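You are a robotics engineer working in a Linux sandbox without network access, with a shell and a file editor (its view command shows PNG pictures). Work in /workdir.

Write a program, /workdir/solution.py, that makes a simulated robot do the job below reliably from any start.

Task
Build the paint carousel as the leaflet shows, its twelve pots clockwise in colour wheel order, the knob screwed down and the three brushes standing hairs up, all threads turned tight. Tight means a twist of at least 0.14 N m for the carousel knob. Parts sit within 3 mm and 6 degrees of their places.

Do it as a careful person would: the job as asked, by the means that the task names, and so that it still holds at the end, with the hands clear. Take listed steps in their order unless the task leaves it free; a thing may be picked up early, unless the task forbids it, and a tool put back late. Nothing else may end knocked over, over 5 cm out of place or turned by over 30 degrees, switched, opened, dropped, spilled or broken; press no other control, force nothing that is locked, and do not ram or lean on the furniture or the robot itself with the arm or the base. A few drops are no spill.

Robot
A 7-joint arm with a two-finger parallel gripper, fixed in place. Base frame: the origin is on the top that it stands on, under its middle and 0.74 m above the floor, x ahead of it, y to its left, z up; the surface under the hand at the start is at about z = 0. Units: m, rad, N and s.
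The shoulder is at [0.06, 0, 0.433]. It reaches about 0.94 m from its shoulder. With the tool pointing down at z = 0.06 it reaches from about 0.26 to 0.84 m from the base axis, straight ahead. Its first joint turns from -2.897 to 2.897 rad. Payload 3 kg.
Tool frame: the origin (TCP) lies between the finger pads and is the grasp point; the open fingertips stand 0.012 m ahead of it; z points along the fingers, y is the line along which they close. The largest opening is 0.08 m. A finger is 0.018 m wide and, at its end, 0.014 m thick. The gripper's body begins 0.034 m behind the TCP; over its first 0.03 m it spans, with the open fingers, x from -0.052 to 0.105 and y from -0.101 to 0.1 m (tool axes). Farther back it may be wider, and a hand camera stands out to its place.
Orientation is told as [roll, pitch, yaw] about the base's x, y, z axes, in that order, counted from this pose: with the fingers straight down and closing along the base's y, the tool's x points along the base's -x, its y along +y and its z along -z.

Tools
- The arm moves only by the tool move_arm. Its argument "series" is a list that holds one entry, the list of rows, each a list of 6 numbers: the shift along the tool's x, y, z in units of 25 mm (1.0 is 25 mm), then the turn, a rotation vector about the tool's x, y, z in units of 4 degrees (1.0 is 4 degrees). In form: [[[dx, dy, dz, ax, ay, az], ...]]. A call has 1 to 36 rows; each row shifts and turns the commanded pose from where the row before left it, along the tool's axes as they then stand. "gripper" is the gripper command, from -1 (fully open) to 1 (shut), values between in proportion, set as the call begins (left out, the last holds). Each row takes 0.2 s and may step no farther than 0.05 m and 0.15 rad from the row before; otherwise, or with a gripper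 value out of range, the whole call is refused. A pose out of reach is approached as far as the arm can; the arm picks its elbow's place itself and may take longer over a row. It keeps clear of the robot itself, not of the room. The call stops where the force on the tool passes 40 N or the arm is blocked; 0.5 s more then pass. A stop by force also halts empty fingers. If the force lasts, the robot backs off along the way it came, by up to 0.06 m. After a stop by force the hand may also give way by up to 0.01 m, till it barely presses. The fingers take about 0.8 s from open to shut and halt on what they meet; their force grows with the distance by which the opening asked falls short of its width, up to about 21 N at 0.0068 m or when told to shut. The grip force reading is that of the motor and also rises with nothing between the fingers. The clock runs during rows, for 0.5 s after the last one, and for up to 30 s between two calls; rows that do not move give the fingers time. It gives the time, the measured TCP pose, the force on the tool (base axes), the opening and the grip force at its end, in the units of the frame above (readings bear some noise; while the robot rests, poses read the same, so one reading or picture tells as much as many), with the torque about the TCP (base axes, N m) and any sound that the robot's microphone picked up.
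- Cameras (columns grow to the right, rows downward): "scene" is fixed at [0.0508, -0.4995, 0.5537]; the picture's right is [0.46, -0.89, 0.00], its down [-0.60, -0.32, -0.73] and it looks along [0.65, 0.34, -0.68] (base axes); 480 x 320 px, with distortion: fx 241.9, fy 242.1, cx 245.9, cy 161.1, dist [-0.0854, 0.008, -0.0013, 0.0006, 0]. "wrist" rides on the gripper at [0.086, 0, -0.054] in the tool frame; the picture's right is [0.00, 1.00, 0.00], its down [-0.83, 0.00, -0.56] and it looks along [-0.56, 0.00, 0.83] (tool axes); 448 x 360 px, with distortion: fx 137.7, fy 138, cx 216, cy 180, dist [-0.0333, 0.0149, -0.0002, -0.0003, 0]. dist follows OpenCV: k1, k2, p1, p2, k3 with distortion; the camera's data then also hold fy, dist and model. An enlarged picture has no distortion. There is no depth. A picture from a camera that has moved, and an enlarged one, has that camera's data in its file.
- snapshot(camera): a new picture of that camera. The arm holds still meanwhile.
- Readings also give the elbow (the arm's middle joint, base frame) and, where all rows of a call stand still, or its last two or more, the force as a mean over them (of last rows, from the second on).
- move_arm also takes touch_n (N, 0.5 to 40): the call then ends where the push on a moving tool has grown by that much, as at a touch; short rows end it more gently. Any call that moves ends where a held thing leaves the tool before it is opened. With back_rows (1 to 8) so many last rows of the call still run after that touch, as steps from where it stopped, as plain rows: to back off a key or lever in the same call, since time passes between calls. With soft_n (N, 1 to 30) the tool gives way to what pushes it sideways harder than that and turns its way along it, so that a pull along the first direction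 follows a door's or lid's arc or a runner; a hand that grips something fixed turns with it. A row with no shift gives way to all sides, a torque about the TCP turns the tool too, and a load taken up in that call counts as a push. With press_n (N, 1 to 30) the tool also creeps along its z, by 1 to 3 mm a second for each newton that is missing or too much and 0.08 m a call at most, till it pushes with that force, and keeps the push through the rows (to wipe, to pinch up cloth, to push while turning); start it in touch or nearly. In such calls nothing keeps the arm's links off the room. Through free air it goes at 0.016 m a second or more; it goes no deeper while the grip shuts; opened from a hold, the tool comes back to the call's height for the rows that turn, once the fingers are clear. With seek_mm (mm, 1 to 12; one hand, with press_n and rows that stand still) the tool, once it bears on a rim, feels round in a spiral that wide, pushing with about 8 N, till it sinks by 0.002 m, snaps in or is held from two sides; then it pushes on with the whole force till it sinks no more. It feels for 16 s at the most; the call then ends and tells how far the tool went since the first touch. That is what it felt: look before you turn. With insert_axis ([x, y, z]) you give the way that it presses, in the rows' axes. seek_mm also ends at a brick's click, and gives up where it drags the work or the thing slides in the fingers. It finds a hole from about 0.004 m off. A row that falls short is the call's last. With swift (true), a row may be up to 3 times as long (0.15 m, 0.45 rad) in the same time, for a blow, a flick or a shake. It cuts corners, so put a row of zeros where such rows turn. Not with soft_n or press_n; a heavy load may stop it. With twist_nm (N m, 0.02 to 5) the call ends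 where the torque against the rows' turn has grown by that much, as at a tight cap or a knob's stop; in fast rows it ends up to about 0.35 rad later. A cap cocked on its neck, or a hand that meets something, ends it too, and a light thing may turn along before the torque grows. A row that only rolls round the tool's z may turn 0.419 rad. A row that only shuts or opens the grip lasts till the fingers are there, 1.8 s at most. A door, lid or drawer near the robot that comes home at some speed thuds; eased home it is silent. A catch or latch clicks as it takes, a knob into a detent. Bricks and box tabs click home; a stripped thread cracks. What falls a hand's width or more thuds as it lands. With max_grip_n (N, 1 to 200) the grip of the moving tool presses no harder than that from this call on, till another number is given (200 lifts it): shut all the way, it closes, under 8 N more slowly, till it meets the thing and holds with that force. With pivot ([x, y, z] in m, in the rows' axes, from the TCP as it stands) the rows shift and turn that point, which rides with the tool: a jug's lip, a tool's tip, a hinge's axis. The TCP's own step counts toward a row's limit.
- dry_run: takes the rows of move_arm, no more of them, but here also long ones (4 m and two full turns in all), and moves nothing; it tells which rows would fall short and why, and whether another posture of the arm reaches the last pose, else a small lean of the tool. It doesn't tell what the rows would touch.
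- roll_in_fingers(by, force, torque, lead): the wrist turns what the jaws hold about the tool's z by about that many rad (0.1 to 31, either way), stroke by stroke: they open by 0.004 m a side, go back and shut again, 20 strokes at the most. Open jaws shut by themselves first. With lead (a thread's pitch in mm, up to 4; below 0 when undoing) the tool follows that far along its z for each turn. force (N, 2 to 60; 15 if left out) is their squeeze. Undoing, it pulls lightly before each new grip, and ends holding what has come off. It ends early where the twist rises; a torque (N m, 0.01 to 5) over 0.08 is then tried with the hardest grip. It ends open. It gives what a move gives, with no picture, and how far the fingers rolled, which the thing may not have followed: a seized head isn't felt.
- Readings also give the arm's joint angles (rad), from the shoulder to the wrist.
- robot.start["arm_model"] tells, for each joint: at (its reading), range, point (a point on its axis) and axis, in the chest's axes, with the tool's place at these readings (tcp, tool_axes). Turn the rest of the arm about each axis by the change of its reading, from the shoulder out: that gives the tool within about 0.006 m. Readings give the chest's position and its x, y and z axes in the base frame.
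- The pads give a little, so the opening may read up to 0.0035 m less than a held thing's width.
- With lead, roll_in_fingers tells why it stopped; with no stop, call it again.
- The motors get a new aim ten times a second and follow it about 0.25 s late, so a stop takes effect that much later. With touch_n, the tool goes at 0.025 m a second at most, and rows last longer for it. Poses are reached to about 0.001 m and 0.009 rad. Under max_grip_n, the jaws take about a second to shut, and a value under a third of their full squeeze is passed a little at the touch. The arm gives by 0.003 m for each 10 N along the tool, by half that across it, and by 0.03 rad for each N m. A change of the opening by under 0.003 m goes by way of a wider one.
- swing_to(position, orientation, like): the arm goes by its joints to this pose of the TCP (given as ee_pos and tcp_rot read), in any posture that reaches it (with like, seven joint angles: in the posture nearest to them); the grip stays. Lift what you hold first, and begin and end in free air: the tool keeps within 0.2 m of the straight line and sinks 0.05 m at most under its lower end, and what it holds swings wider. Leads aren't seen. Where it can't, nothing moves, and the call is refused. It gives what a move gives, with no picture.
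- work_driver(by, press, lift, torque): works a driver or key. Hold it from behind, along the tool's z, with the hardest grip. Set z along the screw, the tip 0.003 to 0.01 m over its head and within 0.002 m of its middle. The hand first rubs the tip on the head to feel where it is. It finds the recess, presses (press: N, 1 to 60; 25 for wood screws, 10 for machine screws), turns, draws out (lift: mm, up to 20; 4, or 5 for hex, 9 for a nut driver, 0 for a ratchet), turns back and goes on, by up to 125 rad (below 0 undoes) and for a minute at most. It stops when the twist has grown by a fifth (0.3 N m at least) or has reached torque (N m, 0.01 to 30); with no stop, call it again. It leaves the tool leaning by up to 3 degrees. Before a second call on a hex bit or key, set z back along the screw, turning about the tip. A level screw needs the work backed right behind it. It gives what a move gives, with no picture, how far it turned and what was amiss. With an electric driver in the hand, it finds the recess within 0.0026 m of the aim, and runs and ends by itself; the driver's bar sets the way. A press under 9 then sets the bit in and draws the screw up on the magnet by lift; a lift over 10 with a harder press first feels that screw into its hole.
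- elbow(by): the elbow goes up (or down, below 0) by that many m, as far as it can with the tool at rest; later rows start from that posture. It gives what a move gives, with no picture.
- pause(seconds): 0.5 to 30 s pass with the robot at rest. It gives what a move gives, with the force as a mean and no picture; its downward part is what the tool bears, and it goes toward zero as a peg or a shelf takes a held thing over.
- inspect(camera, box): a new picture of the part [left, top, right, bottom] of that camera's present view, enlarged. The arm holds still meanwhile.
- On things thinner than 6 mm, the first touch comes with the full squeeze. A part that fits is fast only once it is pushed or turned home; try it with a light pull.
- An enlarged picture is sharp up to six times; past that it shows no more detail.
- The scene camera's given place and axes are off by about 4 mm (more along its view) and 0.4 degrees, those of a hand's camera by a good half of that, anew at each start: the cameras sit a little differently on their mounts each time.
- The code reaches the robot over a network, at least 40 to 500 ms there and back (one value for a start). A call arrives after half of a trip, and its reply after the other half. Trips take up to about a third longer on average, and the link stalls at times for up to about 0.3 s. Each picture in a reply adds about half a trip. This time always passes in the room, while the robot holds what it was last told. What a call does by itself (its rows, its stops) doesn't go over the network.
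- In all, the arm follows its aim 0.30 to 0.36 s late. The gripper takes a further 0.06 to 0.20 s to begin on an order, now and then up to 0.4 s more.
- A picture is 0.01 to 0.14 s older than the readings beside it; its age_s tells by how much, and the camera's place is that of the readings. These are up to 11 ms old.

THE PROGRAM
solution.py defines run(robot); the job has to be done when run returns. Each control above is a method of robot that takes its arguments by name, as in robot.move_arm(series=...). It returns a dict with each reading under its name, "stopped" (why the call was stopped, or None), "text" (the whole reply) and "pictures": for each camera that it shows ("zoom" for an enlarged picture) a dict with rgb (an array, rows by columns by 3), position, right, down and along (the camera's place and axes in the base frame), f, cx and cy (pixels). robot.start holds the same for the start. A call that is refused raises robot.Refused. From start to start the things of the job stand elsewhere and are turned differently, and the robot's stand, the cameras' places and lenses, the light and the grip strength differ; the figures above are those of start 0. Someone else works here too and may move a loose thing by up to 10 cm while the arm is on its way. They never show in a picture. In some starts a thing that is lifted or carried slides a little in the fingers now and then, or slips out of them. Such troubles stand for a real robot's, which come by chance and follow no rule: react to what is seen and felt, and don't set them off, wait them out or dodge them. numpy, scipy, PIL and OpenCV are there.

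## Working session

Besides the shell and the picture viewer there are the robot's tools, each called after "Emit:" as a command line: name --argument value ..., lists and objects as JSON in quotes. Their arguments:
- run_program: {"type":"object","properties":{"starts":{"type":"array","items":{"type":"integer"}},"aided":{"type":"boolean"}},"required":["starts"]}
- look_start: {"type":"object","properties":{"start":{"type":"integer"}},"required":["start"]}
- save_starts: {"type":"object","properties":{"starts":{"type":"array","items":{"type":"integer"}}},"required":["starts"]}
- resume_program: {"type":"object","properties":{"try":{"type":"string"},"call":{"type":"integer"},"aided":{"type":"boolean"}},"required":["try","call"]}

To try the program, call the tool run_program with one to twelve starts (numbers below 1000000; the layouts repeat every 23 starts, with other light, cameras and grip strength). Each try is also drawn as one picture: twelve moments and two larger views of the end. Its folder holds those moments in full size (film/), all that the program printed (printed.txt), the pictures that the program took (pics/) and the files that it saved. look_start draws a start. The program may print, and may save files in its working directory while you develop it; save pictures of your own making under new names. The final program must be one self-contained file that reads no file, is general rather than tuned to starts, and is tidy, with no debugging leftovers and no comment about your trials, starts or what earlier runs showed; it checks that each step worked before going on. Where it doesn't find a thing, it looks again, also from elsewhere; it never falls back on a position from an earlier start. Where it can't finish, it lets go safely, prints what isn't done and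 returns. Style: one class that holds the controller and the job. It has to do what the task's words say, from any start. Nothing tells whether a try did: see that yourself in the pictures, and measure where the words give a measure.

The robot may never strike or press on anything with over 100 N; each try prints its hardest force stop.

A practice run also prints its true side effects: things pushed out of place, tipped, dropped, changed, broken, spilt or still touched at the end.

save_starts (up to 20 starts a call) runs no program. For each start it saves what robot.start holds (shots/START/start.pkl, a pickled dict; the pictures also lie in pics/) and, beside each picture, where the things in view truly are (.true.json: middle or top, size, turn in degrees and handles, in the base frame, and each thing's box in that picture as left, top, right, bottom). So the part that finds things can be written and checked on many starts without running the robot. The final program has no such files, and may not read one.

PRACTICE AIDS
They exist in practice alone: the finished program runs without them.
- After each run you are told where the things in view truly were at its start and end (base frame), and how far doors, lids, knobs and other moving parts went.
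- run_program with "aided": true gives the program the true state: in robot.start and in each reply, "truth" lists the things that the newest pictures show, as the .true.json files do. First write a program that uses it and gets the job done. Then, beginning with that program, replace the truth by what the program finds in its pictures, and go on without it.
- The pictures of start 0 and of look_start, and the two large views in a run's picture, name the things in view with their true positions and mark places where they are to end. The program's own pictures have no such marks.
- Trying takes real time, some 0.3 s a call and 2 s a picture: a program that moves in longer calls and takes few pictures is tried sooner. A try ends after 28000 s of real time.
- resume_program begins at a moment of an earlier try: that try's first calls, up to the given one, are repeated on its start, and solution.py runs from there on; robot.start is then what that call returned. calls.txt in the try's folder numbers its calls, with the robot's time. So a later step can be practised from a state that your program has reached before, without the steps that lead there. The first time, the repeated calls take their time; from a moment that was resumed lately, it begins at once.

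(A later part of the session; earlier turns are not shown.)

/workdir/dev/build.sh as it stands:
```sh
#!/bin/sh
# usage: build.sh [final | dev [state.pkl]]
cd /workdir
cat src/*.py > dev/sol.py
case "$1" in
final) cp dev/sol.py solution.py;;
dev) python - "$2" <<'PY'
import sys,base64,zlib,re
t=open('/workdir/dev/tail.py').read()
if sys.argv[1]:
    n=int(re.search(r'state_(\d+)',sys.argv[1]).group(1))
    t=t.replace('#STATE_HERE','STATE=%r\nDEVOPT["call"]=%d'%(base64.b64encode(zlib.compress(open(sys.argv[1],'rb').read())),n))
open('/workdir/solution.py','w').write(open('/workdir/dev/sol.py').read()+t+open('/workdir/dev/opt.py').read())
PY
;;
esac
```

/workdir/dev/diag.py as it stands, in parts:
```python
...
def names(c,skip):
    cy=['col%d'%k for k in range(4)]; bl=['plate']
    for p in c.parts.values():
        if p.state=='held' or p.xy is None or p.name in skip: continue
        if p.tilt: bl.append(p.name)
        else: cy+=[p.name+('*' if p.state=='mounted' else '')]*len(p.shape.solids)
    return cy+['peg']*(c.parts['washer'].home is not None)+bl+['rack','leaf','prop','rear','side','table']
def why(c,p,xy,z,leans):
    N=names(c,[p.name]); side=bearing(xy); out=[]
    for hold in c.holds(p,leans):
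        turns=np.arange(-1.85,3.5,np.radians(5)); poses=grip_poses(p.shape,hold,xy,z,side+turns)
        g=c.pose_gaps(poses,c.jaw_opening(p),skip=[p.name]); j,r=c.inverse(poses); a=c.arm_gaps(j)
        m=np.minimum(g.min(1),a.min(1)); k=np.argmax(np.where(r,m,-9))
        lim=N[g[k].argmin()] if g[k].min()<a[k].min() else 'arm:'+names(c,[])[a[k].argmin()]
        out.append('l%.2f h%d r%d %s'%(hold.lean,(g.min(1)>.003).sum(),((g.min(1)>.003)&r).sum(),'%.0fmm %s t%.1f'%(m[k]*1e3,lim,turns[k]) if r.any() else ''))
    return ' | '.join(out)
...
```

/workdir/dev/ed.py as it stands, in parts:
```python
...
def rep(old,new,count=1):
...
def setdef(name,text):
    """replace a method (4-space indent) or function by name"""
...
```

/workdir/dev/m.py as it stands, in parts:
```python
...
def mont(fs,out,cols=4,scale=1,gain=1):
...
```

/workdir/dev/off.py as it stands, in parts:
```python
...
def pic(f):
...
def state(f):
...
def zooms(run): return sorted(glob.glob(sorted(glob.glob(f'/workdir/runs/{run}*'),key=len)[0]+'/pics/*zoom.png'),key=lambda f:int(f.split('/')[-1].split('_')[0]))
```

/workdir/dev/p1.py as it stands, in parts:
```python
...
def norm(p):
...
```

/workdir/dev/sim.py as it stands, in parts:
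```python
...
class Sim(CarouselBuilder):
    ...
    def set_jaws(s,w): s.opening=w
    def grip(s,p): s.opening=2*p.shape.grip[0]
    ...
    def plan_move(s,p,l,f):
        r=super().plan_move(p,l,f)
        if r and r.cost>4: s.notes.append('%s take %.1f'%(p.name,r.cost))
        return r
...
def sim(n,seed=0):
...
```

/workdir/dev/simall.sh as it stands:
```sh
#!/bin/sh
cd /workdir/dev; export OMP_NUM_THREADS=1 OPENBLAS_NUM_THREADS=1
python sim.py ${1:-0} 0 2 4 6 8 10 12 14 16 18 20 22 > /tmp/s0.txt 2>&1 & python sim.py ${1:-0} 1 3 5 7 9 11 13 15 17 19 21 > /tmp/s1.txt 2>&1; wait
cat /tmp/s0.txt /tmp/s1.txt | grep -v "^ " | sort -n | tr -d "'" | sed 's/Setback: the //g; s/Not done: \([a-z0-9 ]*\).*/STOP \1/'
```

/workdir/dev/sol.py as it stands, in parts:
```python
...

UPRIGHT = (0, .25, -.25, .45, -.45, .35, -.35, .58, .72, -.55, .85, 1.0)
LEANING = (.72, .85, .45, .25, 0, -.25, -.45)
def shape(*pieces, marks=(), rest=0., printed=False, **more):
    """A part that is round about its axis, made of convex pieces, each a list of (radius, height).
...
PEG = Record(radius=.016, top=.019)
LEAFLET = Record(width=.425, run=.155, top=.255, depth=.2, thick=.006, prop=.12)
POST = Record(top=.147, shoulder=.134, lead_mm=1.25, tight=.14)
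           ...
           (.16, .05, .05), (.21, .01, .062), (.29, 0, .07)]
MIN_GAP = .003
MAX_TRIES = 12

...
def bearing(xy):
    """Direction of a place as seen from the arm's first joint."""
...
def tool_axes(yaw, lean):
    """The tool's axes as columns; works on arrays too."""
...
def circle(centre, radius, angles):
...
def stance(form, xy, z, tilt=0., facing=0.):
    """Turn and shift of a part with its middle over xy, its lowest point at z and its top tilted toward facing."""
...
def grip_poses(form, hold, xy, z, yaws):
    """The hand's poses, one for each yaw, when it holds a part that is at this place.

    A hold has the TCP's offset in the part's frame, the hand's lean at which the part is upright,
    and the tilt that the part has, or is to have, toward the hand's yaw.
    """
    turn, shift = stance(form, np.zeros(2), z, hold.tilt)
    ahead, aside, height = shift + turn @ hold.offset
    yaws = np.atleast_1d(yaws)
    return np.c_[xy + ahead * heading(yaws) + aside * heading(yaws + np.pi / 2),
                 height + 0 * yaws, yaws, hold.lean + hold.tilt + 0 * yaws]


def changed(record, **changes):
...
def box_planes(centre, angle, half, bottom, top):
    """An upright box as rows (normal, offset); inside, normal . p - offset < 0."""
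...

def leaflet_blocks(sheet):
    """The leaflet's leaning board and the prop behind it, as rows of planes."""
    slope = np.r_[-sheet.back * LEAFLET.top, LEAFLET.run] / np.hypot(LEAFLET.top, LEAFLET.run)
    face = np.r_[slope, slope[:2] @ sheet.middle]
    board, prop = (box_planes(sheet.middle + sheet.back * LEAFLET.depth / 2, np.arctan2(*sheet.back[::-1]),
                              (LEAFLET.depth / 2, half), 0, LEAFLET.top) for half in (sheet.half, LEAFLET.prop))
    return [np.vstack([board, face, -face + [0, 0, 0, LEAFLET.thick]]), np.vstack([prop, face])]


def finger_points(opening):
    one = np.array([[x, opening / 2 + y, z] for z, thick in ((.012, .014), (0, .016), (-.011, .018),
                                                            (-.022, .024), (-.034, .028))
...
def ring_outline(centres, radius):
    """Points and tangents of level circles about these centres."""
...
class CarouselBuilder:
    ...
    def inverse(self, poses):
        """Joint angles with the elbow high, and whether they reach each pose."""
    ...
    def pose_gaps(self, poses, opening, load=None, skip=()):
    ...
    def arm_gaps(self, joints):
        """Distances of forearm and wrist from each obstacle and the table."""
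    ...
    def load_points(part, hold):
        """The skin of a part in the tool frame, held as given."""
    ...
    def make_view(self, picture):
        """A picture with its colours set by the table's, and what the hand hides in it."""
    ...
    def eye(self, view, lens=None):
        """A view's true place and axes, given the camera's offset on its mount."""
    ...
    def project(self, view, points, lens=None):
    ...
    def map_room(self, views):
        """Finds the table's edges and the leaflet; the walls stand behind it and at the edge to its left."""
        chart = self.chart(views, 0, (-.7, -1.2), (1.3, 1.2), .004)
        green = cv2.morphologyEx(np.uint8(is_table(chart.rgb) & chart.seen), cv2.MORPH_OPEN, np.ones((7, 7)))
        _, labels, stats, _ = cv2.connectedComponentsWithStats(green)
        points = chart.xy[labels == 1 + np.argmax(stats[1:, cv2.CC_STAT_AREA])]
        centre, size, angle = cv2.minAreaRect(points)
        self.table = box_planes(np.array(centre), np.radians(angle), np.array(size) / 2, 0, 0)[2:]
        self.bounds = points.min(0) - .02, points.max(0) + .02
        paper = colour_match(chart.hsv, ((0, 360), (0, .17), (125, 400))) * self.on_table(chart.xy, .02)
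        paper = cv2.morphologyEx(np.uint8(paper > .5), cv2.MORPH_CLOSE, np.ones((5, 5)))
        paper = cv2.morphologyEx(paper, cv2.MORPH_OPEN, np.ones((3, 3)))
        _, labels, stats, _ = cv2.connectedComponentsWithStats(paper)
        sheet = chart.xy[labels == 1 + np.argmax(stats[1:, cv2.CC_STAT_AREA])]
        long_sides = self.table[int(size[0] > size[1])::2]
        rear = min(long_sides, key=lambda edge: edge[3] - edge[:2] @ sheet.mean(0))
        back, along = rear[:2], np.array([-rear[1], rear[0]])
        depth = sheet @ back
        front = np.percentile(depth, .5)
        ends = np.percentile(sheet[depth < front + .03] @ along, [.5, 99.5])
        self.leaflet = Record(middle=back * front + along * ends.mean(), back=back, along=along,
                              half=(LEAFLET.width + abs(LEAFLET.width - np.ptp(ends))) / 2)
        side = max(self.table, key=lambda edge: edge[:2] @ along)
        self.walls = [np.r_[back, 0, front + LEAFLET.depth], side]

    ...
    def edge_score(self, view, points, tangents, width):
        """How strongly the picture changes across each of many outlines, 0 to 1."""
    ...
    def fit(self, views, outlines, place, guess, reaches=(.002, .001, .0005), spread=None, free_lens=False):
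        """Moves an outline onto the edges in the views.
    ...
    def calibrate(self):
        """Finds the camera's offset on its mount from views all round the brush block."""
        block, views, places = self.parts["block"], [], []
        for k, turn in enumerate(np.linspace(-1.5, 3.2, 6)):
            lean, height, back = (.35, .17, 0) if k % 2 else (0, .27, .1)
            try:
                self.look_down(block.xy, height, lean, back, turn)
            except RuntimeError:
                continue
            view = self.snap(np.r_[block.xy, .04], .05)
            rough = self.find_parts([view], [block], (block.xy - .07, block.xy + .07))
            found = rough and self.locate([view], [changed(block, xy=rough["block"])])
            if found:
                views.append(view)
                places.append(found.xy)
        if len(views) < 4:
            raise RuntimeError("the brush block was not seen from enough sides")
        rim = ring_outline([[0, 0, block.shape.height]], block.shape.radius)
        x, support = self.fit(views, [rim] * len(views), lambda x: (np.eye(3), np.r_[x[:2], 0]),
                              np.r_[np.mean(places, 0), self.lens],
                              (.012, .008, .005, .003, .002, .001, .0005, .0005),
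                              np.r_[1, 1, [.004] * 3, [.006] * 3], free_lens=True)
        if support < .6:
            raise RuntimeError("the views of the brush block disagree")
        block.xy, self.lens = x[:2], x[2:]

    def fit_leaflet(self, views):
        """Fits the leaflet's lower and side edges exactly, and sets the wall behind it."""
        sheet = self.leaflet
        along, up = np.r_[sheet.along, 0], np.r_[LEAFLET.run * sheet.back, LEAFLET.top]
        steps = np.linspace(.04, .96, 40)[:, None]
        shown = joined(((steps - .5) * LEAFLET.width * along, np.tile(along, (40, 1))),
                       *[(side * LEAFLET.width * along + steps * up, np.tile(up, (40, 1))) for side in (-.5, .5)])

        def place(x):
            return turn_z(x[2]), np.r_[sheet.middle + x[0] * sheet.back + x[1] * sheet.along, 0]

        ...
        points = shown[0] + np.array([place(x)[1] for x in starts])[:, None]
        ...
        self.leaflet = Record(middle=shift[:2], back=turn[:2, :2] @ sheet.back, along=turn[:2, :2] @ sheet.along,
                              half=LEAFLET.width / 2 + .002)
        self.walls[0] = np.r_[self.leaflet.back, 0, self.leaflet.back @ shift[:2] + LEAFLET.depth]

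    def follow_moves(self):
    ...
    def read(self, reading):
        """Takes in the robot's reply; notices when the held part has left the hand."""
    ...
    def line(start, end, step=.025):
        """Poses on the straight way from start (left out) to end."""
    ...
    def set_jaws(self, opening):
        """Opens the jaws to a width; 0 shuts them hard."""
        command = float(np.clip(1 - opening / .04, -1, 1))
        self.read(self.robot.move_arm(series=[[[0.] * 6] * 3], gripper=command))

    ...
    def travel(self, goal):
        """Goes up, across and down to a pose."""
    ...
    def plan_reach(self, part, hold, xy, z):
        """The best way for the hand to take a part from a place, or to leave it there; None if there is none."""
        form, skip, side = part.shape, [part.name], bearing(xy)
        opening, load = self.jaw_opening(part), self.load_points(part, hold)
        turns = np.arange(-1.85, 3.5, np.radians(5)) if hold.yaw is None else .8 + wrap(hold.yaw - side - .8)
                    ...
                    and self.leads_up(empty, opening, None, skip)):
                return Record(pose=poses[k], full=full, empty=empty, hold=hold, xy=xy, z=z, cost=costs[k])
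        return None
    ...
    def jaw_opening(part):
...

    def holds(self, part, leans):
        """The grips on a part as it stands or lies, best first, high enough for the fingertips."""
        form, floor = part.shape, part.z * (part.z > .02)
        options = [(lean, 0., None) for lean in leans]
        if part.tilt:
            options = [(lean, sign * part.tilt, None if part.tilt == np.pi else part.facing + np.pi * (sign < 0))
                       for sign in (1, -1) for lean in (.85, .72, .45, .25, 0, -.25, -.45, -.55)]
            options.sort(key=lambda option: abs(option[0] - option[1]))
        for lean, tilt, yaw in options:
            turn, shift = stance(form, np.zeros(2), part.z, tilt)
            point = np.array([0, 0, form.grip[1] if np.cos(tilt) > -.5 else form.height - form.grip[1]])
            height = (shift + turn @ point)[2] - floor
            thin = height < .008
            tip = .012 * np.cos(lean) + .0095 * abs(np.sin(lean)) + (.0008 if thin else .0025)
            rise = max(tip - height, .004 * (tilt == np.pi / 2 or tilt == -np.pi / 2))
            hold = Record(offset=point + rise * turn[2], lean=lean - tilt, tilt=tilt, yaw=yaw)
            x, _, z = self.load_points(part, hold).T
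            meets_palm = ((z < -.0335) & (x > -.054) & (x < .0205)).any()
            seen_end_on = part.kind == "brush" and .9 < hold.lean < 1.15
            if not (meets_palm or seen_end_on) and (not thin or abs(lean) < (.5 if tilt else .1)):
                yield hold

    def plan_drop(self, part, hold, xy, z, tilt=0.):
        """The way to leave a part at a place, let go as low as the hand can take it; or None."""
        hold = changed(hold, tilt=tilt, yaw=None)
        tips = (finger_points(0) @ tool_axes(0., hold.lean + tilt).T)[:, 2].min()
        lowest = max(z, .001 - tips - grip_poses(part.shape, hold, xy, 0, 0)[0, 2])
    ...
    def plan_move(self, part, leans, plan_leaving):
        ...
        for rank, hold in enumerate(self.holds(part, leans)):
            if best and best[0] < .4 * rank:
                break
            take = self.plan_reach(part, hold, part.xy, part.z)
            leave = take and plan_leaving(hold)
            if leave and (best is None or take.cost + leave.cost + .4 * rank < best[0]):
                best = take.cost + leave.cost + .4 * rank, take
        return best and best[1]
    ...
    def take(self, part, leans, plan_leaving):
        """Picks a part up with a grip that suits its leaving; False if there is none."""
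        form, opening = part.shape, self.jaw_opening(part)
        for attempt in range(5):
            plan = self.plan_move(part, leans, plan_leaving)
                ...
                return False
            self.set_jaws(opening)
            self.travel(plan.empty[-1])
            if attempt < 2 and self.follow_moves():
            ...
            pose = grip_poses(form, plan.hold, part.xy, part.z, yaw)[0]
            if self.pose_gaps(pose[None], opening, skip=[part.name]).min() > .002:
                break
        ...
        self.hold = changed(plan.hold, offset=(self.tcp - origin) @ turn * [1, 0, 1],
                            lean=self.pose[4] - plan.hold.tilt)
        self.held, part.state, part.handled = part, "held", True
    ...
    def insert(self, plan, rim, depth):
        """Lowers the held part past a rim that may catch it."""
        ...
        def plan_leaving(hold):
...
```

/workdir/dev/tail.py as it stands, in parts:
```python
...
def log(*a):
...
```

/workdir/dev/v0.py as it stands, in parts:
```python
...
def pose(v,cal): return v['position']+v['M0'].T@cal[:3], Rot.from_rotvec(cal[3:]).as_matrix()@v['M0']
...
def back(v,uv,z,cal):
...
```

```bash
cd /workdir; grep -a "GEO pic\|^ *!" runs/034_start3[57]/log.txt | cut -c1-150; grep -a -B3 -A22 "> calibrate" runs/034_start37/log.txt | cut -c1-170 | grep -a "fit\|locate\|calib" | head -30; cd dev; python m.py 3 1 $(for s in 35 37; do for n in $(grep -a "GEO pic" ../runs/034_start$s/log.txt | awk '{print $3}'); do ls ../runs/034_start$s/pics/$(printf %03d $n)_zoom.png; done; done)
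```

```text
runs/034_start35/log.txt:    GEO pic 44 -1
runs/034_start35/log.txt:    GEO pic 47 -1
runs/034_start35/log.txt:    GEO pic 50 -1
runs/034_start35/log.txt:    GEO pic 56 1
runs/034_start35/log.txt:    GEO pic 59 1
runs/034_start35/log.txt:  ! step KeyError('stop')
runs/034_start35/log.txt:! build KeyError('stop')
runs/034_start37/log.txt:      ! calibrate RuntimeError('the views of the brush block disagree')
runs/034_start37/log.txt:    ! get_bearings RuntimeError('the views of the brush block disagree')
runs/034_start37/log.txt:  ! step RuntimeError('the views of the brush block disagree')
runs/034_start37/log.txt:    GEO pic 85 -1
runs/034_start37/log.txt:    GEO pic 90 -1
runs/034_start37/log.txt:    GEO pic 93 -1
runs/034_start37/log.txt:  ! step KeyError('stop')
runs/034_start37/log.txt:! build KeyError('stop')
          fit fit_part [-0.0005  0.0003 -0.      0.     -0.      0.    ] support 0.70
        < locate knob@[0.3587 0.3031] z0.0000 t0.00 f-2.55 s0.70  
      > calibrate
        > locate [view] [block]
          fit fit_part [-0.0002 -0.0006  0.      0.      0.     -0.    ] support 0.70
        < locate block@[ 0.303 -0.035] z0.0000 t0.00 f-1.35 s0.70  
        > locate [view] [block]
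          fit fit_part [ 0.0003  0.0001  0.      0.     -0.     -0.    ] support 0.34
          fit fit_part [-0.0003  0.0005 -0.      0.     -0.      0.    ] support 0.66
        < locate knob@[0.3589 0.3033] z0.0000 t0.00 f-2.22 s0.66  
      > calibrate
        > locate [view] [block]
          fit fit_part [0.0004 0.001  0.     0.     0.     0.    ] support 0.62
        < locate block@[ 0.3029 -0.0353] z0.0000 t0.00 f-1.29 s0.62  
        > locate [view] [block]
          fit fit_part [-0.0001  0.0002  0.      0.     -0.     -0.    ] support 0.35
        < locate block@[ 0.3012 -0.0345] z0.0000 t0.00 f-2.00 s0.35  ls: cannot access '../runs/034_start35/pics/044_zoom.png': No such file or directory
ls: cannot access '../runs/034_start35/pics/047_zoom.png': No such file or directory
ls: cannot access '../runs/034_start35/pics/050_zoom.png': No such file or directory
ls: cannot access '../runs/034_start37/pics/090_zoom.png': No such file or directory
```

View /workdir/view/m.png

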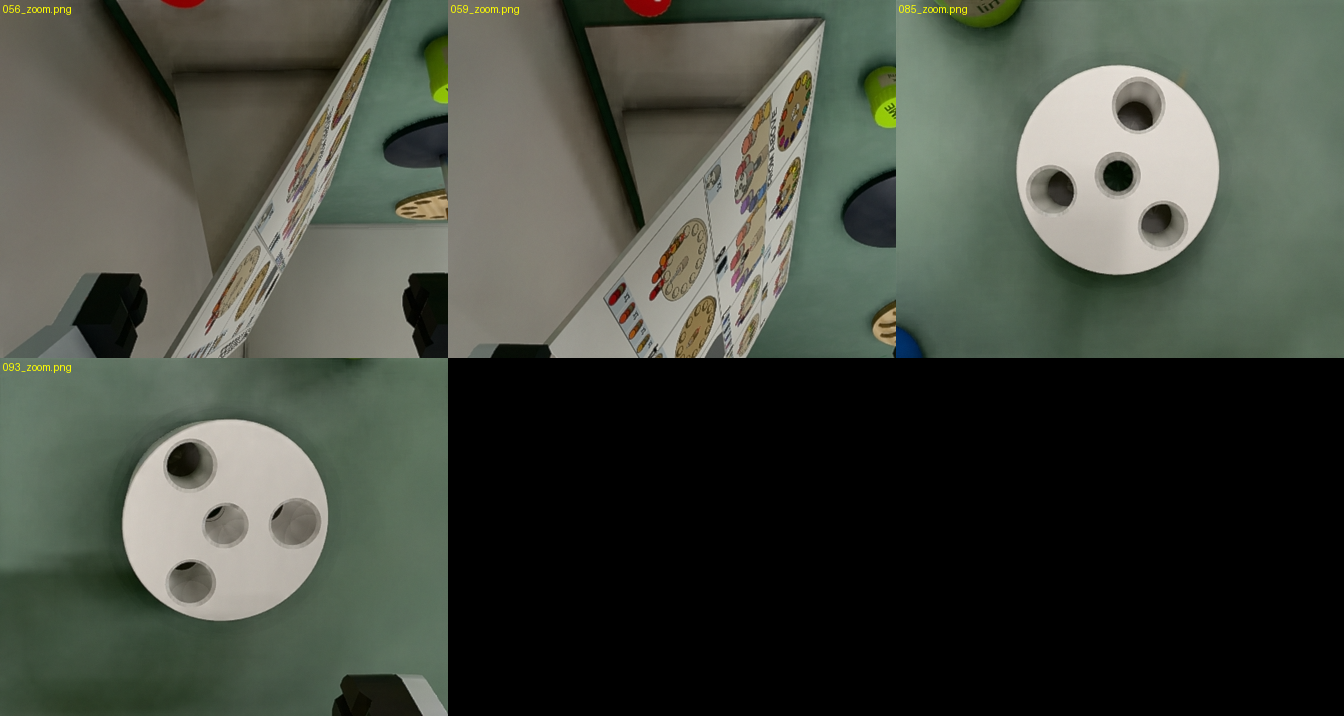

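```bash
cd /workdir/dev; cat > a13.py <<'E'
from off import *
ims=[]
for run,idx in (('034_start35',(-5,-4,-3,-2,-1)),('034_start37',(-3,-2,-1))):
    c=state(f'/workdir/runs/{run}/state_geo.pkl'); L=c.leaflet; Z=zooms(run)
    W=lambda b,a,z:np.r_[L.middle+b*L.back+a*L.along,z]
    for i in idx:
        v=c.make_view(pic(Z[i])); im=cv2.imread(Z[i]); im=cv2.convertScaleAbs(im,alpha=1.4)
        def ln(p,q,col):
            P=np.linspace(p,q,40); e,ax=c.eye(v); P=P[(P-e)@ax[2]>.02]
            for u in c.project(v,P):
                if abs(u).max()<2000: cv2.circle(im,tuple(int(round(t)) for t in u),1,col,-1)
        for s in (-1,1):
            ln(W(0,s*.2125,0),W(.155,s*.2125,.255),(0,0,255)); ln(W(0,s*.2125,0),W(.19,s*.2125,0),(0,0,255))
            ln(W(0,s*.12,.004),W(.19,s*.12,.004),(255,255,0)); ln(W(.19,s*.12,.004),W(.155,s*.12,.255),(255,255,0))
        ims.append(im)
mont(ims,'/workdir/view/m.png',4,.9)
E
python a13.py; grep -a -A60 "> calibrate" ../runs/034_start37/log.txt | grep -a "fit calib\|< locate" | cut -c1-170 | head -16
```

```text
        < locate block@[ 0.303 -0.035] z0.0000 t0.00 f-1.35 s0.70  
        < locate block@[ 0.2993 -0.0359] z0.0000 t0.00 f1.81 s0.62  
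        < locate block@[ 0.3006 -0.0382] z0.0000 t0.00 f0.28 s0.38  
        < locate block@[ 0.3007 -0.0388] z0.0000 t0.00 f0.49 s0.59  
        < locate block@[ 0.3012 -0.0397] z0.0000 t0.00 f-1.07 s0.45  
        fit calibrate [ 0.3023 -0.0368 -0.0016  0.0009  0.0031 -0.0001 -0.0007  0.001 ] support 0.56
        < locate block@[ 0.3029 -0.0353] z0.0000 t0.00 f-1.29 s0.62  
        < locate block@[ 0.3012 -0.0345] z0.0000 t0.00 f-2.00 s0.35  
        < locate block@[ 0.2994 -0.0359] z0.0000 t0.00 f1.58 s0.61  
        < locate block@[ 0.2994 -0.038 ] z0.0000 t0.00 f2.14 s0.42  
        < locate block@[ 0.301  -0.0391] z0.0000 t0.00 f-1.80 s0.45  
        fit calibrate [ 0.3023 -0.0369 -0.0017  0.0011  0.0029 -0.0012 -0.0015  0.0014] support 0.78
```

View /workdir/view/m.png

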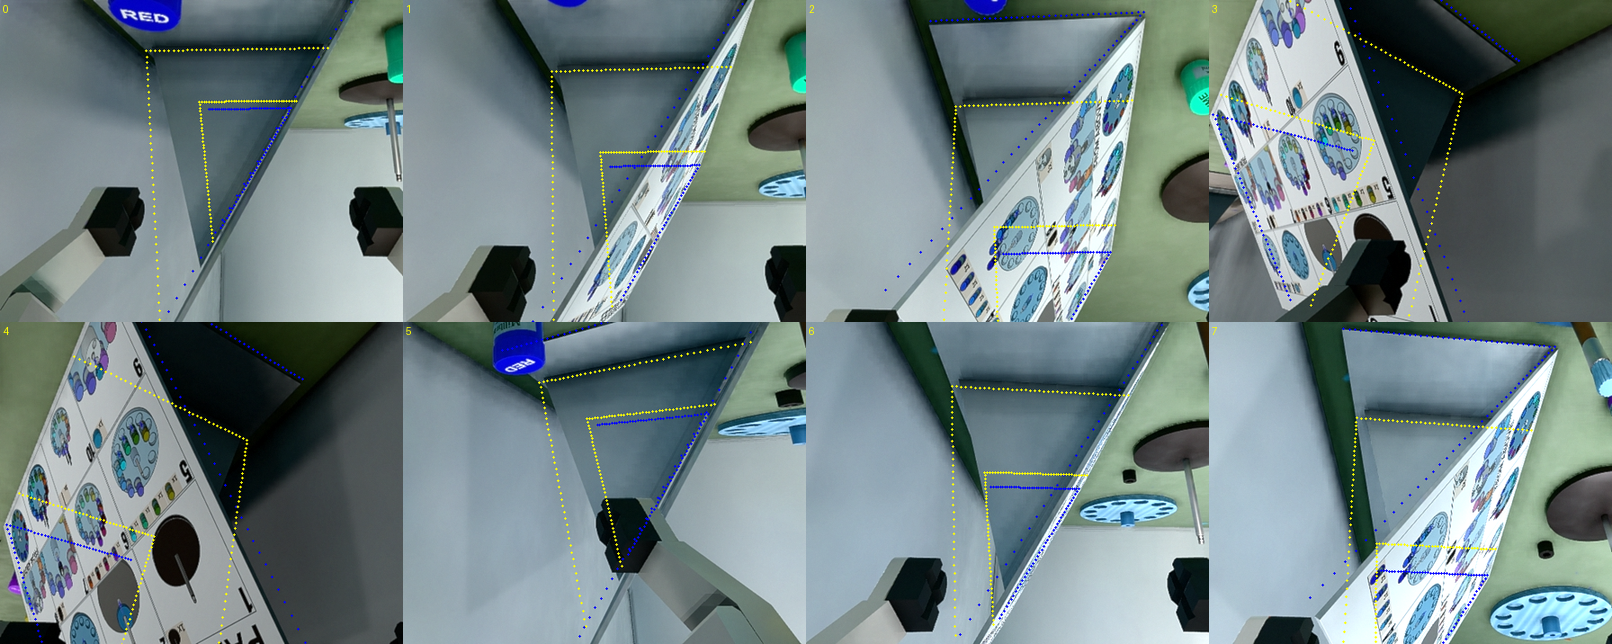

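```bash
cd /workdir/dev; cat > a14.py <<'E'
from off import *
for run,idx in (('034_start35',(-5,-4,-3,-2,-1)),('034_start37',(-3,-2,-1))):
    c=state(f'/workdir/runs/{run}/state_geo.pkl'); L=c.leaflet; Z=zooms(run)
    print(run,'leaf angle vs table',[round(float(np.degrees(np.arcsin(np.cross(np.r_[e[:2],0],np.r_[L.back,0])[2]))),2) for e in c.table if e[:2]@L.back>.9])
    W=lambda b,a,z:np.r_[L.middle+b*L.back+a*L.along,z]
    V=[c.make_view(pic(Z[i])) for i in idx]
    S=[c.make_view(pic(f)) for f in Z[:(len(Z)-len(idx)-6) if run[-1]=='5' else 21]]
    res=[]
    for b0 in np.arange(-.006,.0061,.001):
      for sl in np.arange(.52,.64,.005):
        for hw in np.arange(.204,.218,.001):
            z=np.linspace(.01,.24,30)
            P=np.array([[W(b0+sl*t,s*hw,t) for t in z] for s in (-1,1)]); 
            res.append((b0,sl,hw,P))
    P=np.array([r[3] for r in res]); T=np.gradient(P,axis=2); T/=np.linalg.norm(T,axis=-1,keepdims=True)
    sc=0
    for v in V+S:
        for s in (0,1):
            e,ax=c.eye(v)
            if ((P[0,s]-e)@ax[2]).min()>.02: sc=sc+c.edge_score(v,P[:,s],T[:,s],.0012)
    for k in np.argsort(-sc)[:4]: print('  ',np.round(res[k][:3],4),sc[k])
    b0,sl,hw=res[np.argmax(sc)][:3]
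    tops=np.arange(.22,.29,.002); P=np.array([[W(b0+sl*t,a,t) for a in np.linspace(-.2,.2,30)] for t in tops]); T=np.gradient(P,axis=1); T/=np.linalg.norm(T,axis=-1,keepdims=True)
    sc=sum(c.edge_score(v,P,T,.001) for v in S if ((P[0]-c.eye(v)[0])@c.eye(v)[1][2]).min()>.02); print('  top',[(round(tops[k],3),round(sc[k],2)) for k in np.argsort(-sc)[:4]])
E
python a14.py; grep -a -A70 "> calibrate" ../runs/034_start37/log.txt | grep -a "^ *#" | head -22 | cut -c1-150
```

```text
034_start35 leaf angle vs table [0.18]
   [-0.001  0.555  0.211] 20.634487154230758
   [0.    0.55  0.211] 20.607296577381597
   [-0.002  0.56   0.211] 20.54688911122796
   [-0.005  0.585  0.211] 20.511205402601053
  top [(np.float64(0.268), np.float64(4.5)), (np.float64(0.266), np.float64(3.88)), (np.float64(0.238), np.float64(2.74)), (np.float64(0.24), np.float64(2.72))]
034_start37 leaf angle vs table [-0.44]
   [-0.002  0.565  0.213] 16.99300652241116
   [-0.001  0.56   0.213] 16.92467578233965
   [-0.002  0.57   0.213] 16.887702318010675
   [-0.003  0.58   0.213] 16.8719205542515
  top [(np.float64(0.266), np.float64(4.03)), (np.float64(0.268), np.float64(2.99)), (np.float64(0.24), np.float64(2.89)), (np.float64(0.238), np.float64(2.68))]
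            #22 move_arm t=27 rows=25 {} [0.3821, -0.0324, 0.2158] F [0.2, -0.2, -0.4] T [0.03, 0.0, 0.02] w 0.08 0.1  
        #23 inspect [132, 121, 208, 182]
            #24 move_arm t=31 rows=11 {} [0.3514, -0.0732, 0.0891] F [0.5, 0.0, -1.1] T [-0.02, 0.0, 0.0] w 0.08 0.0  
        #25 inspect [144, 87, 286, 201]
            #26 move_arm t=34 rows=11 {} [0.405, -0.058, 0.2158] F [0.5, -0.5, 0.0] T [-0.04, 0.04, 0.02] w 0.08 0.0  
        #27 inspect [200, 34, 317, 128]
            #28 move_arm t=37 rows=9 {} [0.3264, 0.0186, 0.0896] F [0.4, 0.9, -0.7] T [0.03, 0.01, -0.01] w 0.08 0.0  
            #29 move_arm t=38 rows=2 {} [0.329, 0.0206, 0.0905] F [0.5, -0.4, -0.1] T [0.02, -0.03, -0.04] w 0.08 0.1  
        #30 inspect [147, 88, 287, 201]
            #31 move_arm t=42 rows=11 {} [0.3874, -0.0604, 0.2159] F [-0.8, 0.6, 0.4] T [0.02, -0.02, -0.02] w 0.08 0.1  
        #32 inspect [210, 148, 285, 208]
            #33 move_arm t=45 rows=6 {} [0.3942, 0.0043, 0.2141] F [-0.1, 1.3, -0.2] T [0.0, 0.01, -0.02] w 0.08 0.1  
            #34 move_arm t=47 rows=7 {} [0.2934, 0.0057, 0.0895] F [0.7, 0.4, 0.3] T [0.03, 0.0, 0.0] w 0.08 0.0  
        #35 inspect [175, 122, 307, 228]
        #36 move_arm t=52 rows=16 {} [0.3306, 0.0069, 0.4412] F [-0.1, -0.8, -0.3] T [-0.02, 0.01, 0.0] w 0.08 0.0  
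          #37 move_arm t=57 rows=23 {} [0.41, -0.0016, 0.4998] F [-0.1, -0.6, 0.7] T [-0.02, -0.02, 0.03] w 0.08 0.1  
        #38 inspect [0, 0, 448, 360]
        #39 inspect [122, 0, 310, 151]
        #40 inspect [142, 118, 290, 237]
            #64 move_arm t=92 rows=25 {} [0.3819, -0.0305, 0.2138] F [0.7, 0.1, -0.3] T [-0.02, 0.01, 0.01] w 0.08 0.1  
            #65 move_arm t=93 rows=2 {} [0.382, -0.0339, 0.2166] F [-0.2, -0.2, 0.0] T [0.02, -0.04, 0.01] w 0.08 0.0  
        #66 inspect [133, 121, 208, 181]
```

```bash
cd /workdir/dev; cat > a15.py <<'E'
from off import *
import re
run='034_start37'
c=state(f'/workdir/runs/{run}/state_geo.pkl'); Z=zooms(run)
calls=[int(m) for m in re.findall(r'#(\d+) inspect',open(f'/workdir/runs/{run}/log.txt').read())]
F=dict(zip(calls,Z)); print(calls)
b=c.parts['block']; rim=ring_outline([[0,0,.04]],b.shape.radius); ims=[]
sel=[n for n in calls if 23<=n<=35 or 66<=n<=80]
for n in sel:
    p=pic(F[n]); v=c.make_view(p)
    x,s=c.fit([v],[rim],lambda x:(np.diag([1+x[2],1+x[2],1]),np.r_[x[:2],0]),np.r_[b.xy,0],(.002,.001,.0005))
    print(n,'age',p.get('age_s'),'miss mm',(x[:2]-b.xy)*1e3,'r %.2f'%(x[2]*29),'s %.2f'%s,'f',p['f'])
    im=np.clip(v.rgb,0,255).astype('uint8')
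    for u in c.project(v,rim[0]+np.r_[b.xy,0]): cv2.circle(im,tuple(int(round(t)) for t in u),1,(255,0,255),-1)
    ims.append(im)
mont(ims,'/workdir/view/m.png',6,.55)
E
python a15.py
```

```text
[3, 4, 5, 7, 8, 9, 11, 12, 13, 15, 16, 17, 19, 20, 21, 23, 25, 27, 30, 32, 35, 38, 39, 40, 43, 44, 45, 47, 48, 49, 51, 52, 53, 57, 58, 59, 61, 62, 63, 66, 68, 70, 72, 75, 78, 85, 90, 93]
23 age 0.085 miss mm [-0.1012  0.4407] r -0.02 s 0.94 f 799.8
25 age 0.086 miss mm [-0.2003 -0.0502] r 0.11 s 1.00 f 427.5
27 age 0.078 miss mm [-0.1636  0.0362] r 0.04 s 0.81 f 513.2
30 age 0.089 miss mm [-0.3072  0.2698] r 0.04 s 1.00 f 431.2
32 age 0.104 miss mm [-0.3348 -0.0007] r 0.08 s 1.00 f 815.4
35 age 0.11 miss mm [-0.3689  0.2022] r 0.08 s 0.88 f 459.7
66 age 0.094 miss mm [-0.1387  0.2261] r -0.02 s 1.00 f 811.0
68 age 0.086 miss mm [-0.2793  0.0806] r 0.06 s 0.97 f 431.4
70 age 0.094 miss mm [-0.0808  0.079 ] r 0.04 s 0.78 f 518.5
72 age 0.107 miss mm [-0.2991  0.2485] r 0.07 s 0.97 f 430.5
75 age 0.1 miss mm [-0.2525  0.2851] r 0.09 s 0.97 f 815.4
78 age 0.086 miss mm [-0.1765  0.1576] r 0.06 s 0.94 f 464.3
```

View /workdir/view/m.png

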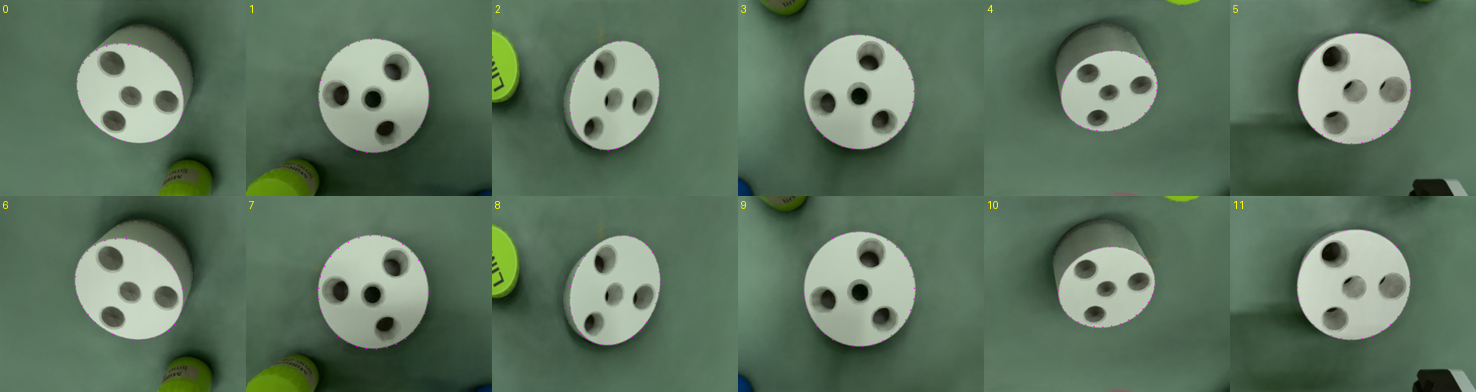

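```bash
cd /workdir; python - <<'E'
import sys; sys.path.insert(0,'dev')
from ed import *
rep("LEAFLET = Record(width=.425, run=.155, top=.255, depth=.2, thick=.006, prop=.12)","LEAFLET = Record(width=.424, run=.15, top=.268, depth=.19, thick=.006, prop=.12)")
rep("UPRIGHT = (0, .25, -.25, .45, -.45, .35, -.35, .58, .72, -.55, .85, 1.0)","UPRIGHT = (0, .25, -.25, .45, -.45, .12, -.12, .35, -.35, .58, .72, -.55, .85, 1.0)")
setdef("leaflet_blocks",'''
def leaflet_blocks(sheet):
    """The leaflet's leaning board, the prop behind it and the plate under it, as rows of planes."""
    slope = np.r_[-sheet.back * LEAFLET.top, LEAFLET.run] / np.hypot(LEAFLET.top, LEAFLET.run)
    face = np.r_[slope, slope[:2] @ sheet.middle]
    board, prop, plate = (
        box_planes(sheet.middle + sheet.back * LEAFLET.depth / 2, np.arctan2(*sheet.back[::-1]),
                   (LEAFLET.depth / 2, half), 0, top)
        for half, top in ((sheet.half, LEAFLET.top), (LEAFLET.prop, LEAFLET.top), (sheet.half, LEAFLET.thick)))
    return [np.vstack([board, face, -face + [0, 0, 0, LEAFLET.thick]]), np.vstack([prop, face]), plate]
''')
rep("self.walls = [np.r_[back, 0, front + LEAFLET.depth], side]","self.walls = [edge + [0, 0, 0, .002] for edge in (rear, side)]")
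rep("""                              half=LEAFLET.width / 2 + .002)
        self.walls[0] = np.r_[self.leaflet.back, 0, self.leaflet.back @ shift[:2] + LEAFLET.depth]
""","""                              half=LEAFLET.width / 2 + .001)
""")
rep("Fits the leaflet's lower and side edges exactly, and sets the wall behind it.","Fits the leaflet's lower and side edges exactly.")
rep("the walls stand behind it and at the edge to its left","walls stand at the edges behind it and to its left")
rep("""        if support < .6:
            raise RuntimeError("the views""","""        if support < .45:
            raise RuntimeError("the views""")
# off-centre grips
rep('''    A hold has the TCP's offset in the part's frame, the hand's lean at which the part is upright,
    and the tilt that the part has, or is to have, toward the hand's yaw.
    """
    turn, shift = stance(form, np.zeros(2), z, hold.tilt)
    ahead, aside, height = shift + turn @ hold.offset
''','''    A hold has the TCP's offset in the part's frame, the hand's lean at which the part is upright,
    the tilt that the part has, or is to have, toward the hand's yaw, and how far the closing jaws
    are to sweep the part along their line.
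    """
    turn, shift = stance(form, np.zeros(2), z, hold.tilt)
    ahead, aside, height = shift + turn @ hold.offset + [0, hold.sweep, 0]
''')
rep("opening, load = self.jaw_opening(part), self.load_points(part, hold)","opening, load = self.jaw_opening(part) + 2 * abs(hold.sweep), self.load_points(part, hold)")
rep("return Record(pose=poses[k], full=full, empty=empty, hold=hold, xy=xy, z=z, cost=costs[k])",
"""return Record(pose=poses[k], opening=opening, full=full, empty=empty, hold=hold, xy=xy, z=z,
                              cost=costs[k])""")
setdef("holds",'''
    def holds(self, part, leans):
        """The grips on a part as it stands or lies, best first, high enough for the fingertips."""
        form, floor = part.shape, part.z * (part.z > .02)
        options = [(lean, 0., None, 0.) for lean in leans]
        if part.tilt:
            options = [(lean, sign * part.tilt, None if part.tilt == np.pi else part.facing + np.pi * (sign < 0), 0.)
                       for sign in (1, -1) for lean in (.85, .72, .45, .25, 0, -.25, -.45, -.55)]
            options.sort(key=lambda option: abs(option[0] - option[1]))
        elif part.z == 0 and form.radius < .02:
            spare = (JAW_SPAN - self.jaw_opening(part)) / 2
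            options += [(lean, 0., None, sweep) for lean in leans for sweep in (spare, -spare)]
        for lean, tilt, yaw, sweep in options:
            turn, shift = stance(form, np.zeros(2), part.z, tilt)
            point = np.array([0, 0, form.grip[1] if np.cos(tilt) > -.5 else form.height - form.grip[1]])
            height = (shift + turn @ point)[2] - floor
            thin = height < .008
            tip = .012 * np.cos(lean) + .0095 * abs(np.sin(lean)) + (.0008 if thin else .0025)
            rise = max(tip - height, .004 * (abs(tilt) == np.pi / 2))
            hold = Record(offset=point + rise * turn[2], lean=lean - tilt, tilt=tilt, yaw=yaw, sweep=sweep)
            x, _, z = self.load_points(part, hold).T
            meets_palm = ((z < -.0335) & (x > -.054) & (x < .0205)).any()
            seen_end_on = part.kind == "brush" and .9 < hold.lean < 1.15
            if not (meets_palm or seen_end_on) and (not thin or abs(lean) < (.5 if tilt else .1)):
                yield hold
''')
rep("hold = changed(hold, tilt=tilt, yaw=None)","hold = changed(hold, tilt=tilt, yaw=None, sweep=0.)")
rep("MIN_GAP = .003\n","JAW_SPAN = .08\nMIN_GAP = .003\n")
rep("""        form, opening = part.shape, self.jaw_opening(part)
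        for attempt in range(5):""","""        form = part.shape
        for attempt in range(5):""")
rep("""            self.set_jaws(opening)
            self.travel(plan.empty[-1])""","""            self.set_jaws(plan.opening)
            self.travel(plan.empty[-1])""")
rep("if self.pose_gaps(pose[None], opening, skip=[part.name]).min() > .002:","if self.pose_gaps(pose[None], plan.opening, skip=[part.name]).min() > .002:")
rep("""                            lean=self.pose[4] - plan.hold.tilt)""","""                            lean=self.pose[4] - plan.hold.tilt, sweep=0.)""")
rep("command = float(np.clip(1 - opening / .04, -1, 1))","command = float(np.clip(1 - 2 * opening / JAW_SPAN, -1, 1))")
rep("""            if best and best[0] < .4 * rank:
                break
            take = self.plan_reach(part, hold, part.xy, part.z)
            leave = take and plan_leaving(hold)
            if leave and (best is None or take.cost + leave.cost + .4 * rank < best[0]):
                best = take.cost + leave.cost + .4 * rank, take""","""            handicap = 6 + .03 * rank if hold.sweep else .4 * rank
            if best and best[0] < handicap:
                break
            take = self.plan_reach(part, hold, part.xy, part.z)
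            leave = take and (best is None or take.cost + handicap < best[0]) and plan_leaving(hold)
            if leave and (best is None or take.cost + leave.cost + handicap < best[0]):
                best = take.cost + leave.cost + handicap, take""")
E
sh dev/build.sh; cd dev; sed -i "s/\['rack','leaf','prop','rear'/['rack','leaf','prop','base','rear'/" diag.py; sed -i "s/g=c.pose_gaps(poses,c.jaw_opening(p),skip/g=c.pose_gaps(poses,c.jaw_opening(p)+2*abs(hold.sweep),skip/; s/out.append('l%.2f h%d r%d %s'%(hold.lean,/out.append('l%.2f s%d h%d r%d %s'%(hold.lean,hold.sweep*1e3,/" diag.py
sed -i "s/if r and r.cost>4: s.notes.append('%s take %.1f'%(p.name,r.cost))/if r and (r.cost>5 or r.hold.sweep): s.notes.append('%s take %.1f%s'%(p.name,r.cost,' SW'*bool(r.hold.sweep)))/" sim.py
export OMP_NUM_THREADS=1; (python mk23.py 0 > /tmp/m0.txt 2>&1 & python mk23.py 1 > /tmp/m1.txt 2>&1; wait); cat /tmp/m0.txt /tmp/m1.txt | sort -n | cut -c1-150; time sh simall.sh 0
```

```text
0 leaf shift -0.001 -0.013 post along -0.018 gap 0.118 {}
1 leaf shift -0.001 0.006 post along 0.066 gap 0.165 {}
2 leaf shift -0.001 0.007 post along -0.118 gap 0.202 {}
3 leaf shift -0.002 -0.011 post along 0.009 gap 0.117 {}
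4 leaf shift -0.004 -0.009 post along 0.057 gap 0.150 {}
5 leaf shift 0.002 0.029 post along -0.078 gap 0.210 {}
6 leaf shift -0.002 -0.009 post along -0.029 gap 0.132 {}
7 leaf shift -0.004 -0.011 post along 0.000 gap 0.148 {}
8 leaf shift -0.001 0.004 post along -0.024 gap 0.145 {}
9 leaf shift -0.002 0.008 post along -0.011 gap 0.155 {}
10 leaf shift -0.002 -0.008 post along 0.072 gap 0.115 {'turntable': 13}
11 leaf shift 0.003 -0.013 post along -0.016 gap 0.194 {}
12 leaf shift -0.004 -0.007 post along 0.031 gap 0.138 {}
13 leaf shift -0.004 0.009 post along 0.015 gap 0.186 {}
14 leaf shift -0.001 -0.011 post along 0.000 gap 0.123 {}
15 leaf shift -0.003 -0.015 post along 0.029 gap 0.147 {}
16 leaf shift -0.005 -0.014 post along 0.016 gap 0.107 {}
17 leaf shift -0.002 -0.010 post along -0.043 gap 0.212 {}
18 leaf shift -0.003 -0.016 post along -0.068 gap 0.194 {}
19 leaf shift 0.001 0.006 post along -0.023 gap 0.159 {}
20 leaf shift -0.003 0.013 post along -0.006 gap 0.100 {}
21 leaf shift -0.001 0.001 post along 0.078 gap 0.142 {}
22 leaf shift -0.003 -0.009 post along -0.014 gap 0.104 {}
0 30s [aside red] []
1 27s [aside orange, aside knob] []
2 25s [aside amber, aside knob] []
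3 48s [aside orange, aside lime, aside knob] []
4 34s [aside amber, aside violet, aside knob] []
5 34s [aside yellow, aside indigo, aside sleeve, aside knob] []
6 34s [aside violet, aside magenta] []
7 38s [aside yellow, aside blue, aside violet, aside block, red take 5.2 SW] []
8 37s [aside teal, aside sleeve] []
9 26s [aside orange, aside yellow, aside green, aside block, aside sleeve] []
10 28s [] []
11 24s [aside orange, aside sleeve, aside knob, red take 3.4 SW] []
12 35s [aside knob, red take 0.2 SW, aside orange] []
13 26s [aside lime, aside green, aside block, aside sleeve] []
14 26s [aside blue, aside sleeve] []
15 46s [aside sleeve, aside orange] []
16 35s [aside lime, aside knob, knob take 0.0 SW] []
17 31s [knob take 6.4 SW, aside knob] []
18 28s [] []
19 22s [aside orange, aside amber, aside green, aside indigo, aside knob, aside violet] [hand cannot get at the violet, STOP violet
20 33s [aside coral, aside sleeve, aside knob] []
21 26s [aside amber] []
22 38s [aside blue, aside violet, aside sleeve] []
real	6m23.577s
user	11m51.956s
sys	0m12.792s
```

```bash
cd /workdir/dev; python diag.py 19 | tr '|' '\n' | grep -v "r0 *$"; python - <<'E'
from diag import *
c=sim(19); print(c.model['range'].T); print(c.model['point'],c.model['axis'],c.model['at'],c.model['tcp'])
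for lean in (0,-.25,-.45,-.55):
    r=np.arange(.7,.95,.004); P=np.c_[.06+r,0*r,0*r+.038,0*r,0*r+lean]; j,ok=c.inverse(P); print(lean,r[ok].max(),j[ok][-1])
E
```

```text
19 violet [0.755 0.496] r 0.85 
 l0.72 s0 h53 r1 -20mm arm:brush 1 t2.9 
 l0.58 s17 h57 r5 -33mm arm:brush 3 t2.9 
 l0.58 s-17 h62 r2 -34mm arm:brush 2 t3.3 
 l0.72 s17 h50 r3 -16mm arm:brush 1 t2.6 
 l0.72 s-17 h56 r0 -43mm arm:brush 3 t3.2 
 l-0.55 s17 h49 r1 -20mm arm:brush 2 t0.3 
 l-0.55 s-17 h49 r0 -35mm arm:brush 3 t-0.3 
 l0.85 s17 h48 r3 -13mm arm:brush 1 t2.5 
 l1.00 s17 h46 r0 -18mm arm:brush 2 t2.4 
   leave l0.00 s0 h25 r25 17mm turntable* t0.2 
 l0.45 s0 h16 r13 14mm turntable* t-0.0 
 l0.85 s0 h8 r8 12mm arm:leaf t-0.2 
 l0.00 s17 h34 r34 17mm turntable* t0.2 
 l0.00 s-17 h32 r32 17mm turntable* t0.2 
 l0.45 s17 h26 r22 14mm turntable* t-0.1 
 l0.45 s-17 h22 r14 14mm turntable* t0.2 
 l0.85 s17 h12 r12 8mm leaf t-0.3 
 l0.85 s-17 h6 r6 10mm turntable* t-0.1
[[-2.8623 -1.7279 -2.8623  0.1047 -2.8623 -0.576  -3.6477]
 [ 2.8623  1.7279  2.8623  3.0369  2.8623  3.1241  2.0769]]
[[ 0.06    0.      0.    ]
 [ 0.06    0.      0.    ]
 [ 0.0473 -0.0298  0.3144]
 [ 0.0747  0.0476  0.3228]
 [ 0.1723  0.3167  0.0539]
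 [ 0.1723  0.3167  0.0539]
 [ 0.2026  0.3994 -0.0531]] [[ 0.      0.      1.    ]
 [-0.9196  0.3929  0.    ]
 [-0.0402 -0.0942  0.9947]
 [-0.9422  0.3351 -0.0064]
 [ 0.1956  0.5342 -0.8224]
 [-0.939   0.3439  0.    ]
 [ 0.      0.0001 -1.    ]] [ 1.1669 -0.1026  0.0623  2.6388  0.0113  0.6051  1.2196] [ 0.2026  0.3994 -0.1531]
0 0.78 [-0.0001  1.4896 -0.      0.6334 -0.0001  1.0186  0.0001]
-0.25 0.8200000000000001 [-0.0001  1.5275 -0.      0.6393 -0.0001  0.7248  0.0001]
-0.45 0.8440000000000001 [-0.0001  1.6062 -0.      0.5766 -0.0002  0.5088  0.0001]
-0.55 0.8520000000000001 [-0.0001  1.6579 -0.      0.5292 -0.0002  0.4044  0.0001]
```

View /workdir/view/m.png

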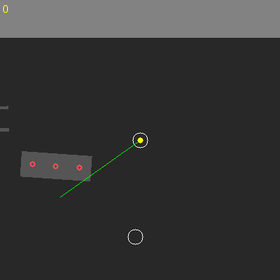

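```bash
cd /workdir/dev; python - <<'E'
from diag import *
c=sim(19); p=c.parts['violet']
for q in c.pots:
    if q.name not in('violet','magenta'): q.xy=None
N=names(c,[]); side=bearing(p.xy)
for back,rise in ((0,0),(.007,0),(0,.008),(.007,.004)):
  for sweep in (0,.017,-.017):
    best=[]
    for lean in (-.85,-.7,-.62,-.55,-.5,.5,.55,.62,.7,.8,.9,1.0,1.1,1.2,1.3,1.45):
        off=np.array([0,0,.038+rise])-back*tool_axes(0.,lean)[:,2]
        hold=Record(offset=off,lean=lean,tilt=0.,yaw=None,sweep=sweep)
        turns=np.arange(-1.,1.,.04)+np.pi*(lean>0); poses=grip_poses(p.shape,hold,p.xy,0,side+turns)
        g=c.pose_gaps(poses,.046+2*abs(sweep),skip=['violet']); j,r=c.inverse(poses); a=c.arm_gaps(j)
        m=np.where(r,np.minimum(g.min(1),a.min(1)),-9); k=m.argmax(); best.append((round(m[k]*1e3),lean,round(turns[k],2),N[a[k].argmin()] if a[k].min()<g[k].min() else 'hand'))
    print(back,rise,sweep,[tuple(map(str,b)) for b in sorted(best)[::-1][:3]])
E
```

```text
0 0 0 [('-25', '0.7', '2.86', 'brush 3'), ('-25', '-0.7', '-0.28', 'brush 3'), ('-28', '-0.62', '0.2', 'brush 2')]
0 0 0.017 [('0', '-0.7', '0.6', 'brush 1'), ('-2', '-0.62', '0.56', 'brush 2'), ('-6', '-0.85', '0.52', 'hand')]
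0 0 -0.017 [('-12', '-0.85', '-0.64', 'brush 1'), ('-15', '-0.7', '-0.2', 'brush 1'), ('-25', '-0.62', '-0.36', 'brush 3')]
0.007 0 0 [('1', '-0.7', '0.52', 'brush 1'), ('-1', '-0.85', '0.56', 'hand'), ('-2', '-0.62', '0.44', 'brush 1')]
0.007 0 0.017 [('10', '-0.5', '0.6', 'brush 1'), ('7', '-0.55', '0.56', 'brush 1'), ('5', '-0.62', '0.56', 'hand')]
0.007 0 -0.017 [('-8', '-0.62', '0.28', 'brush 2'), ('-9', '-0.85', '0.36', 'brush 1'), ('-10', '-0.7', '0.32', 'brush 2')]
0 0.008 0 [('-1', '-0.85', '0.52', 'hand'), ('-5', '-0.7', '0.44', 'brush 2'), ('-9', '-0.62', '0.36', 'brush 2')]
0 0.008 0.017 [('7', '-0.5', '0.52', 'brush 1'), ('7', '-0.55', '0.64', 'hand'), ('5', '-0.62', '0.56', 'brush 2')]
0 0.008 -0.017 [('-12', '-0.85', '-0.64', 'brush 1'), ('-13', '0.5', '3.38', 'brush 2'), ('-13', '-0.7', '-0.16', 'brush 3')]
0.007 0.004 0 [('3', '-0.55', '0.44', 'brush 1'), ('3', '-0.62', '0.48', 'brush 1'), ('2', '-0.5', '0.32', 'brush 1')]
0.007 0.004 0.017 [('12', '-0.5', '0.56', 'brush 1'), ('10', '-0.55', '0.56', 'hand'), ('5', '-0.62', '0.52', 'brush 2')]
0.007 0.004 -0.017 [('-3', '-0.85', '0.4', 'brush 1'), ('-5', '-0.62', '0.28', 'brush 2'), ('-5', '-0.7', '0.36', 'brush 1')]
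```

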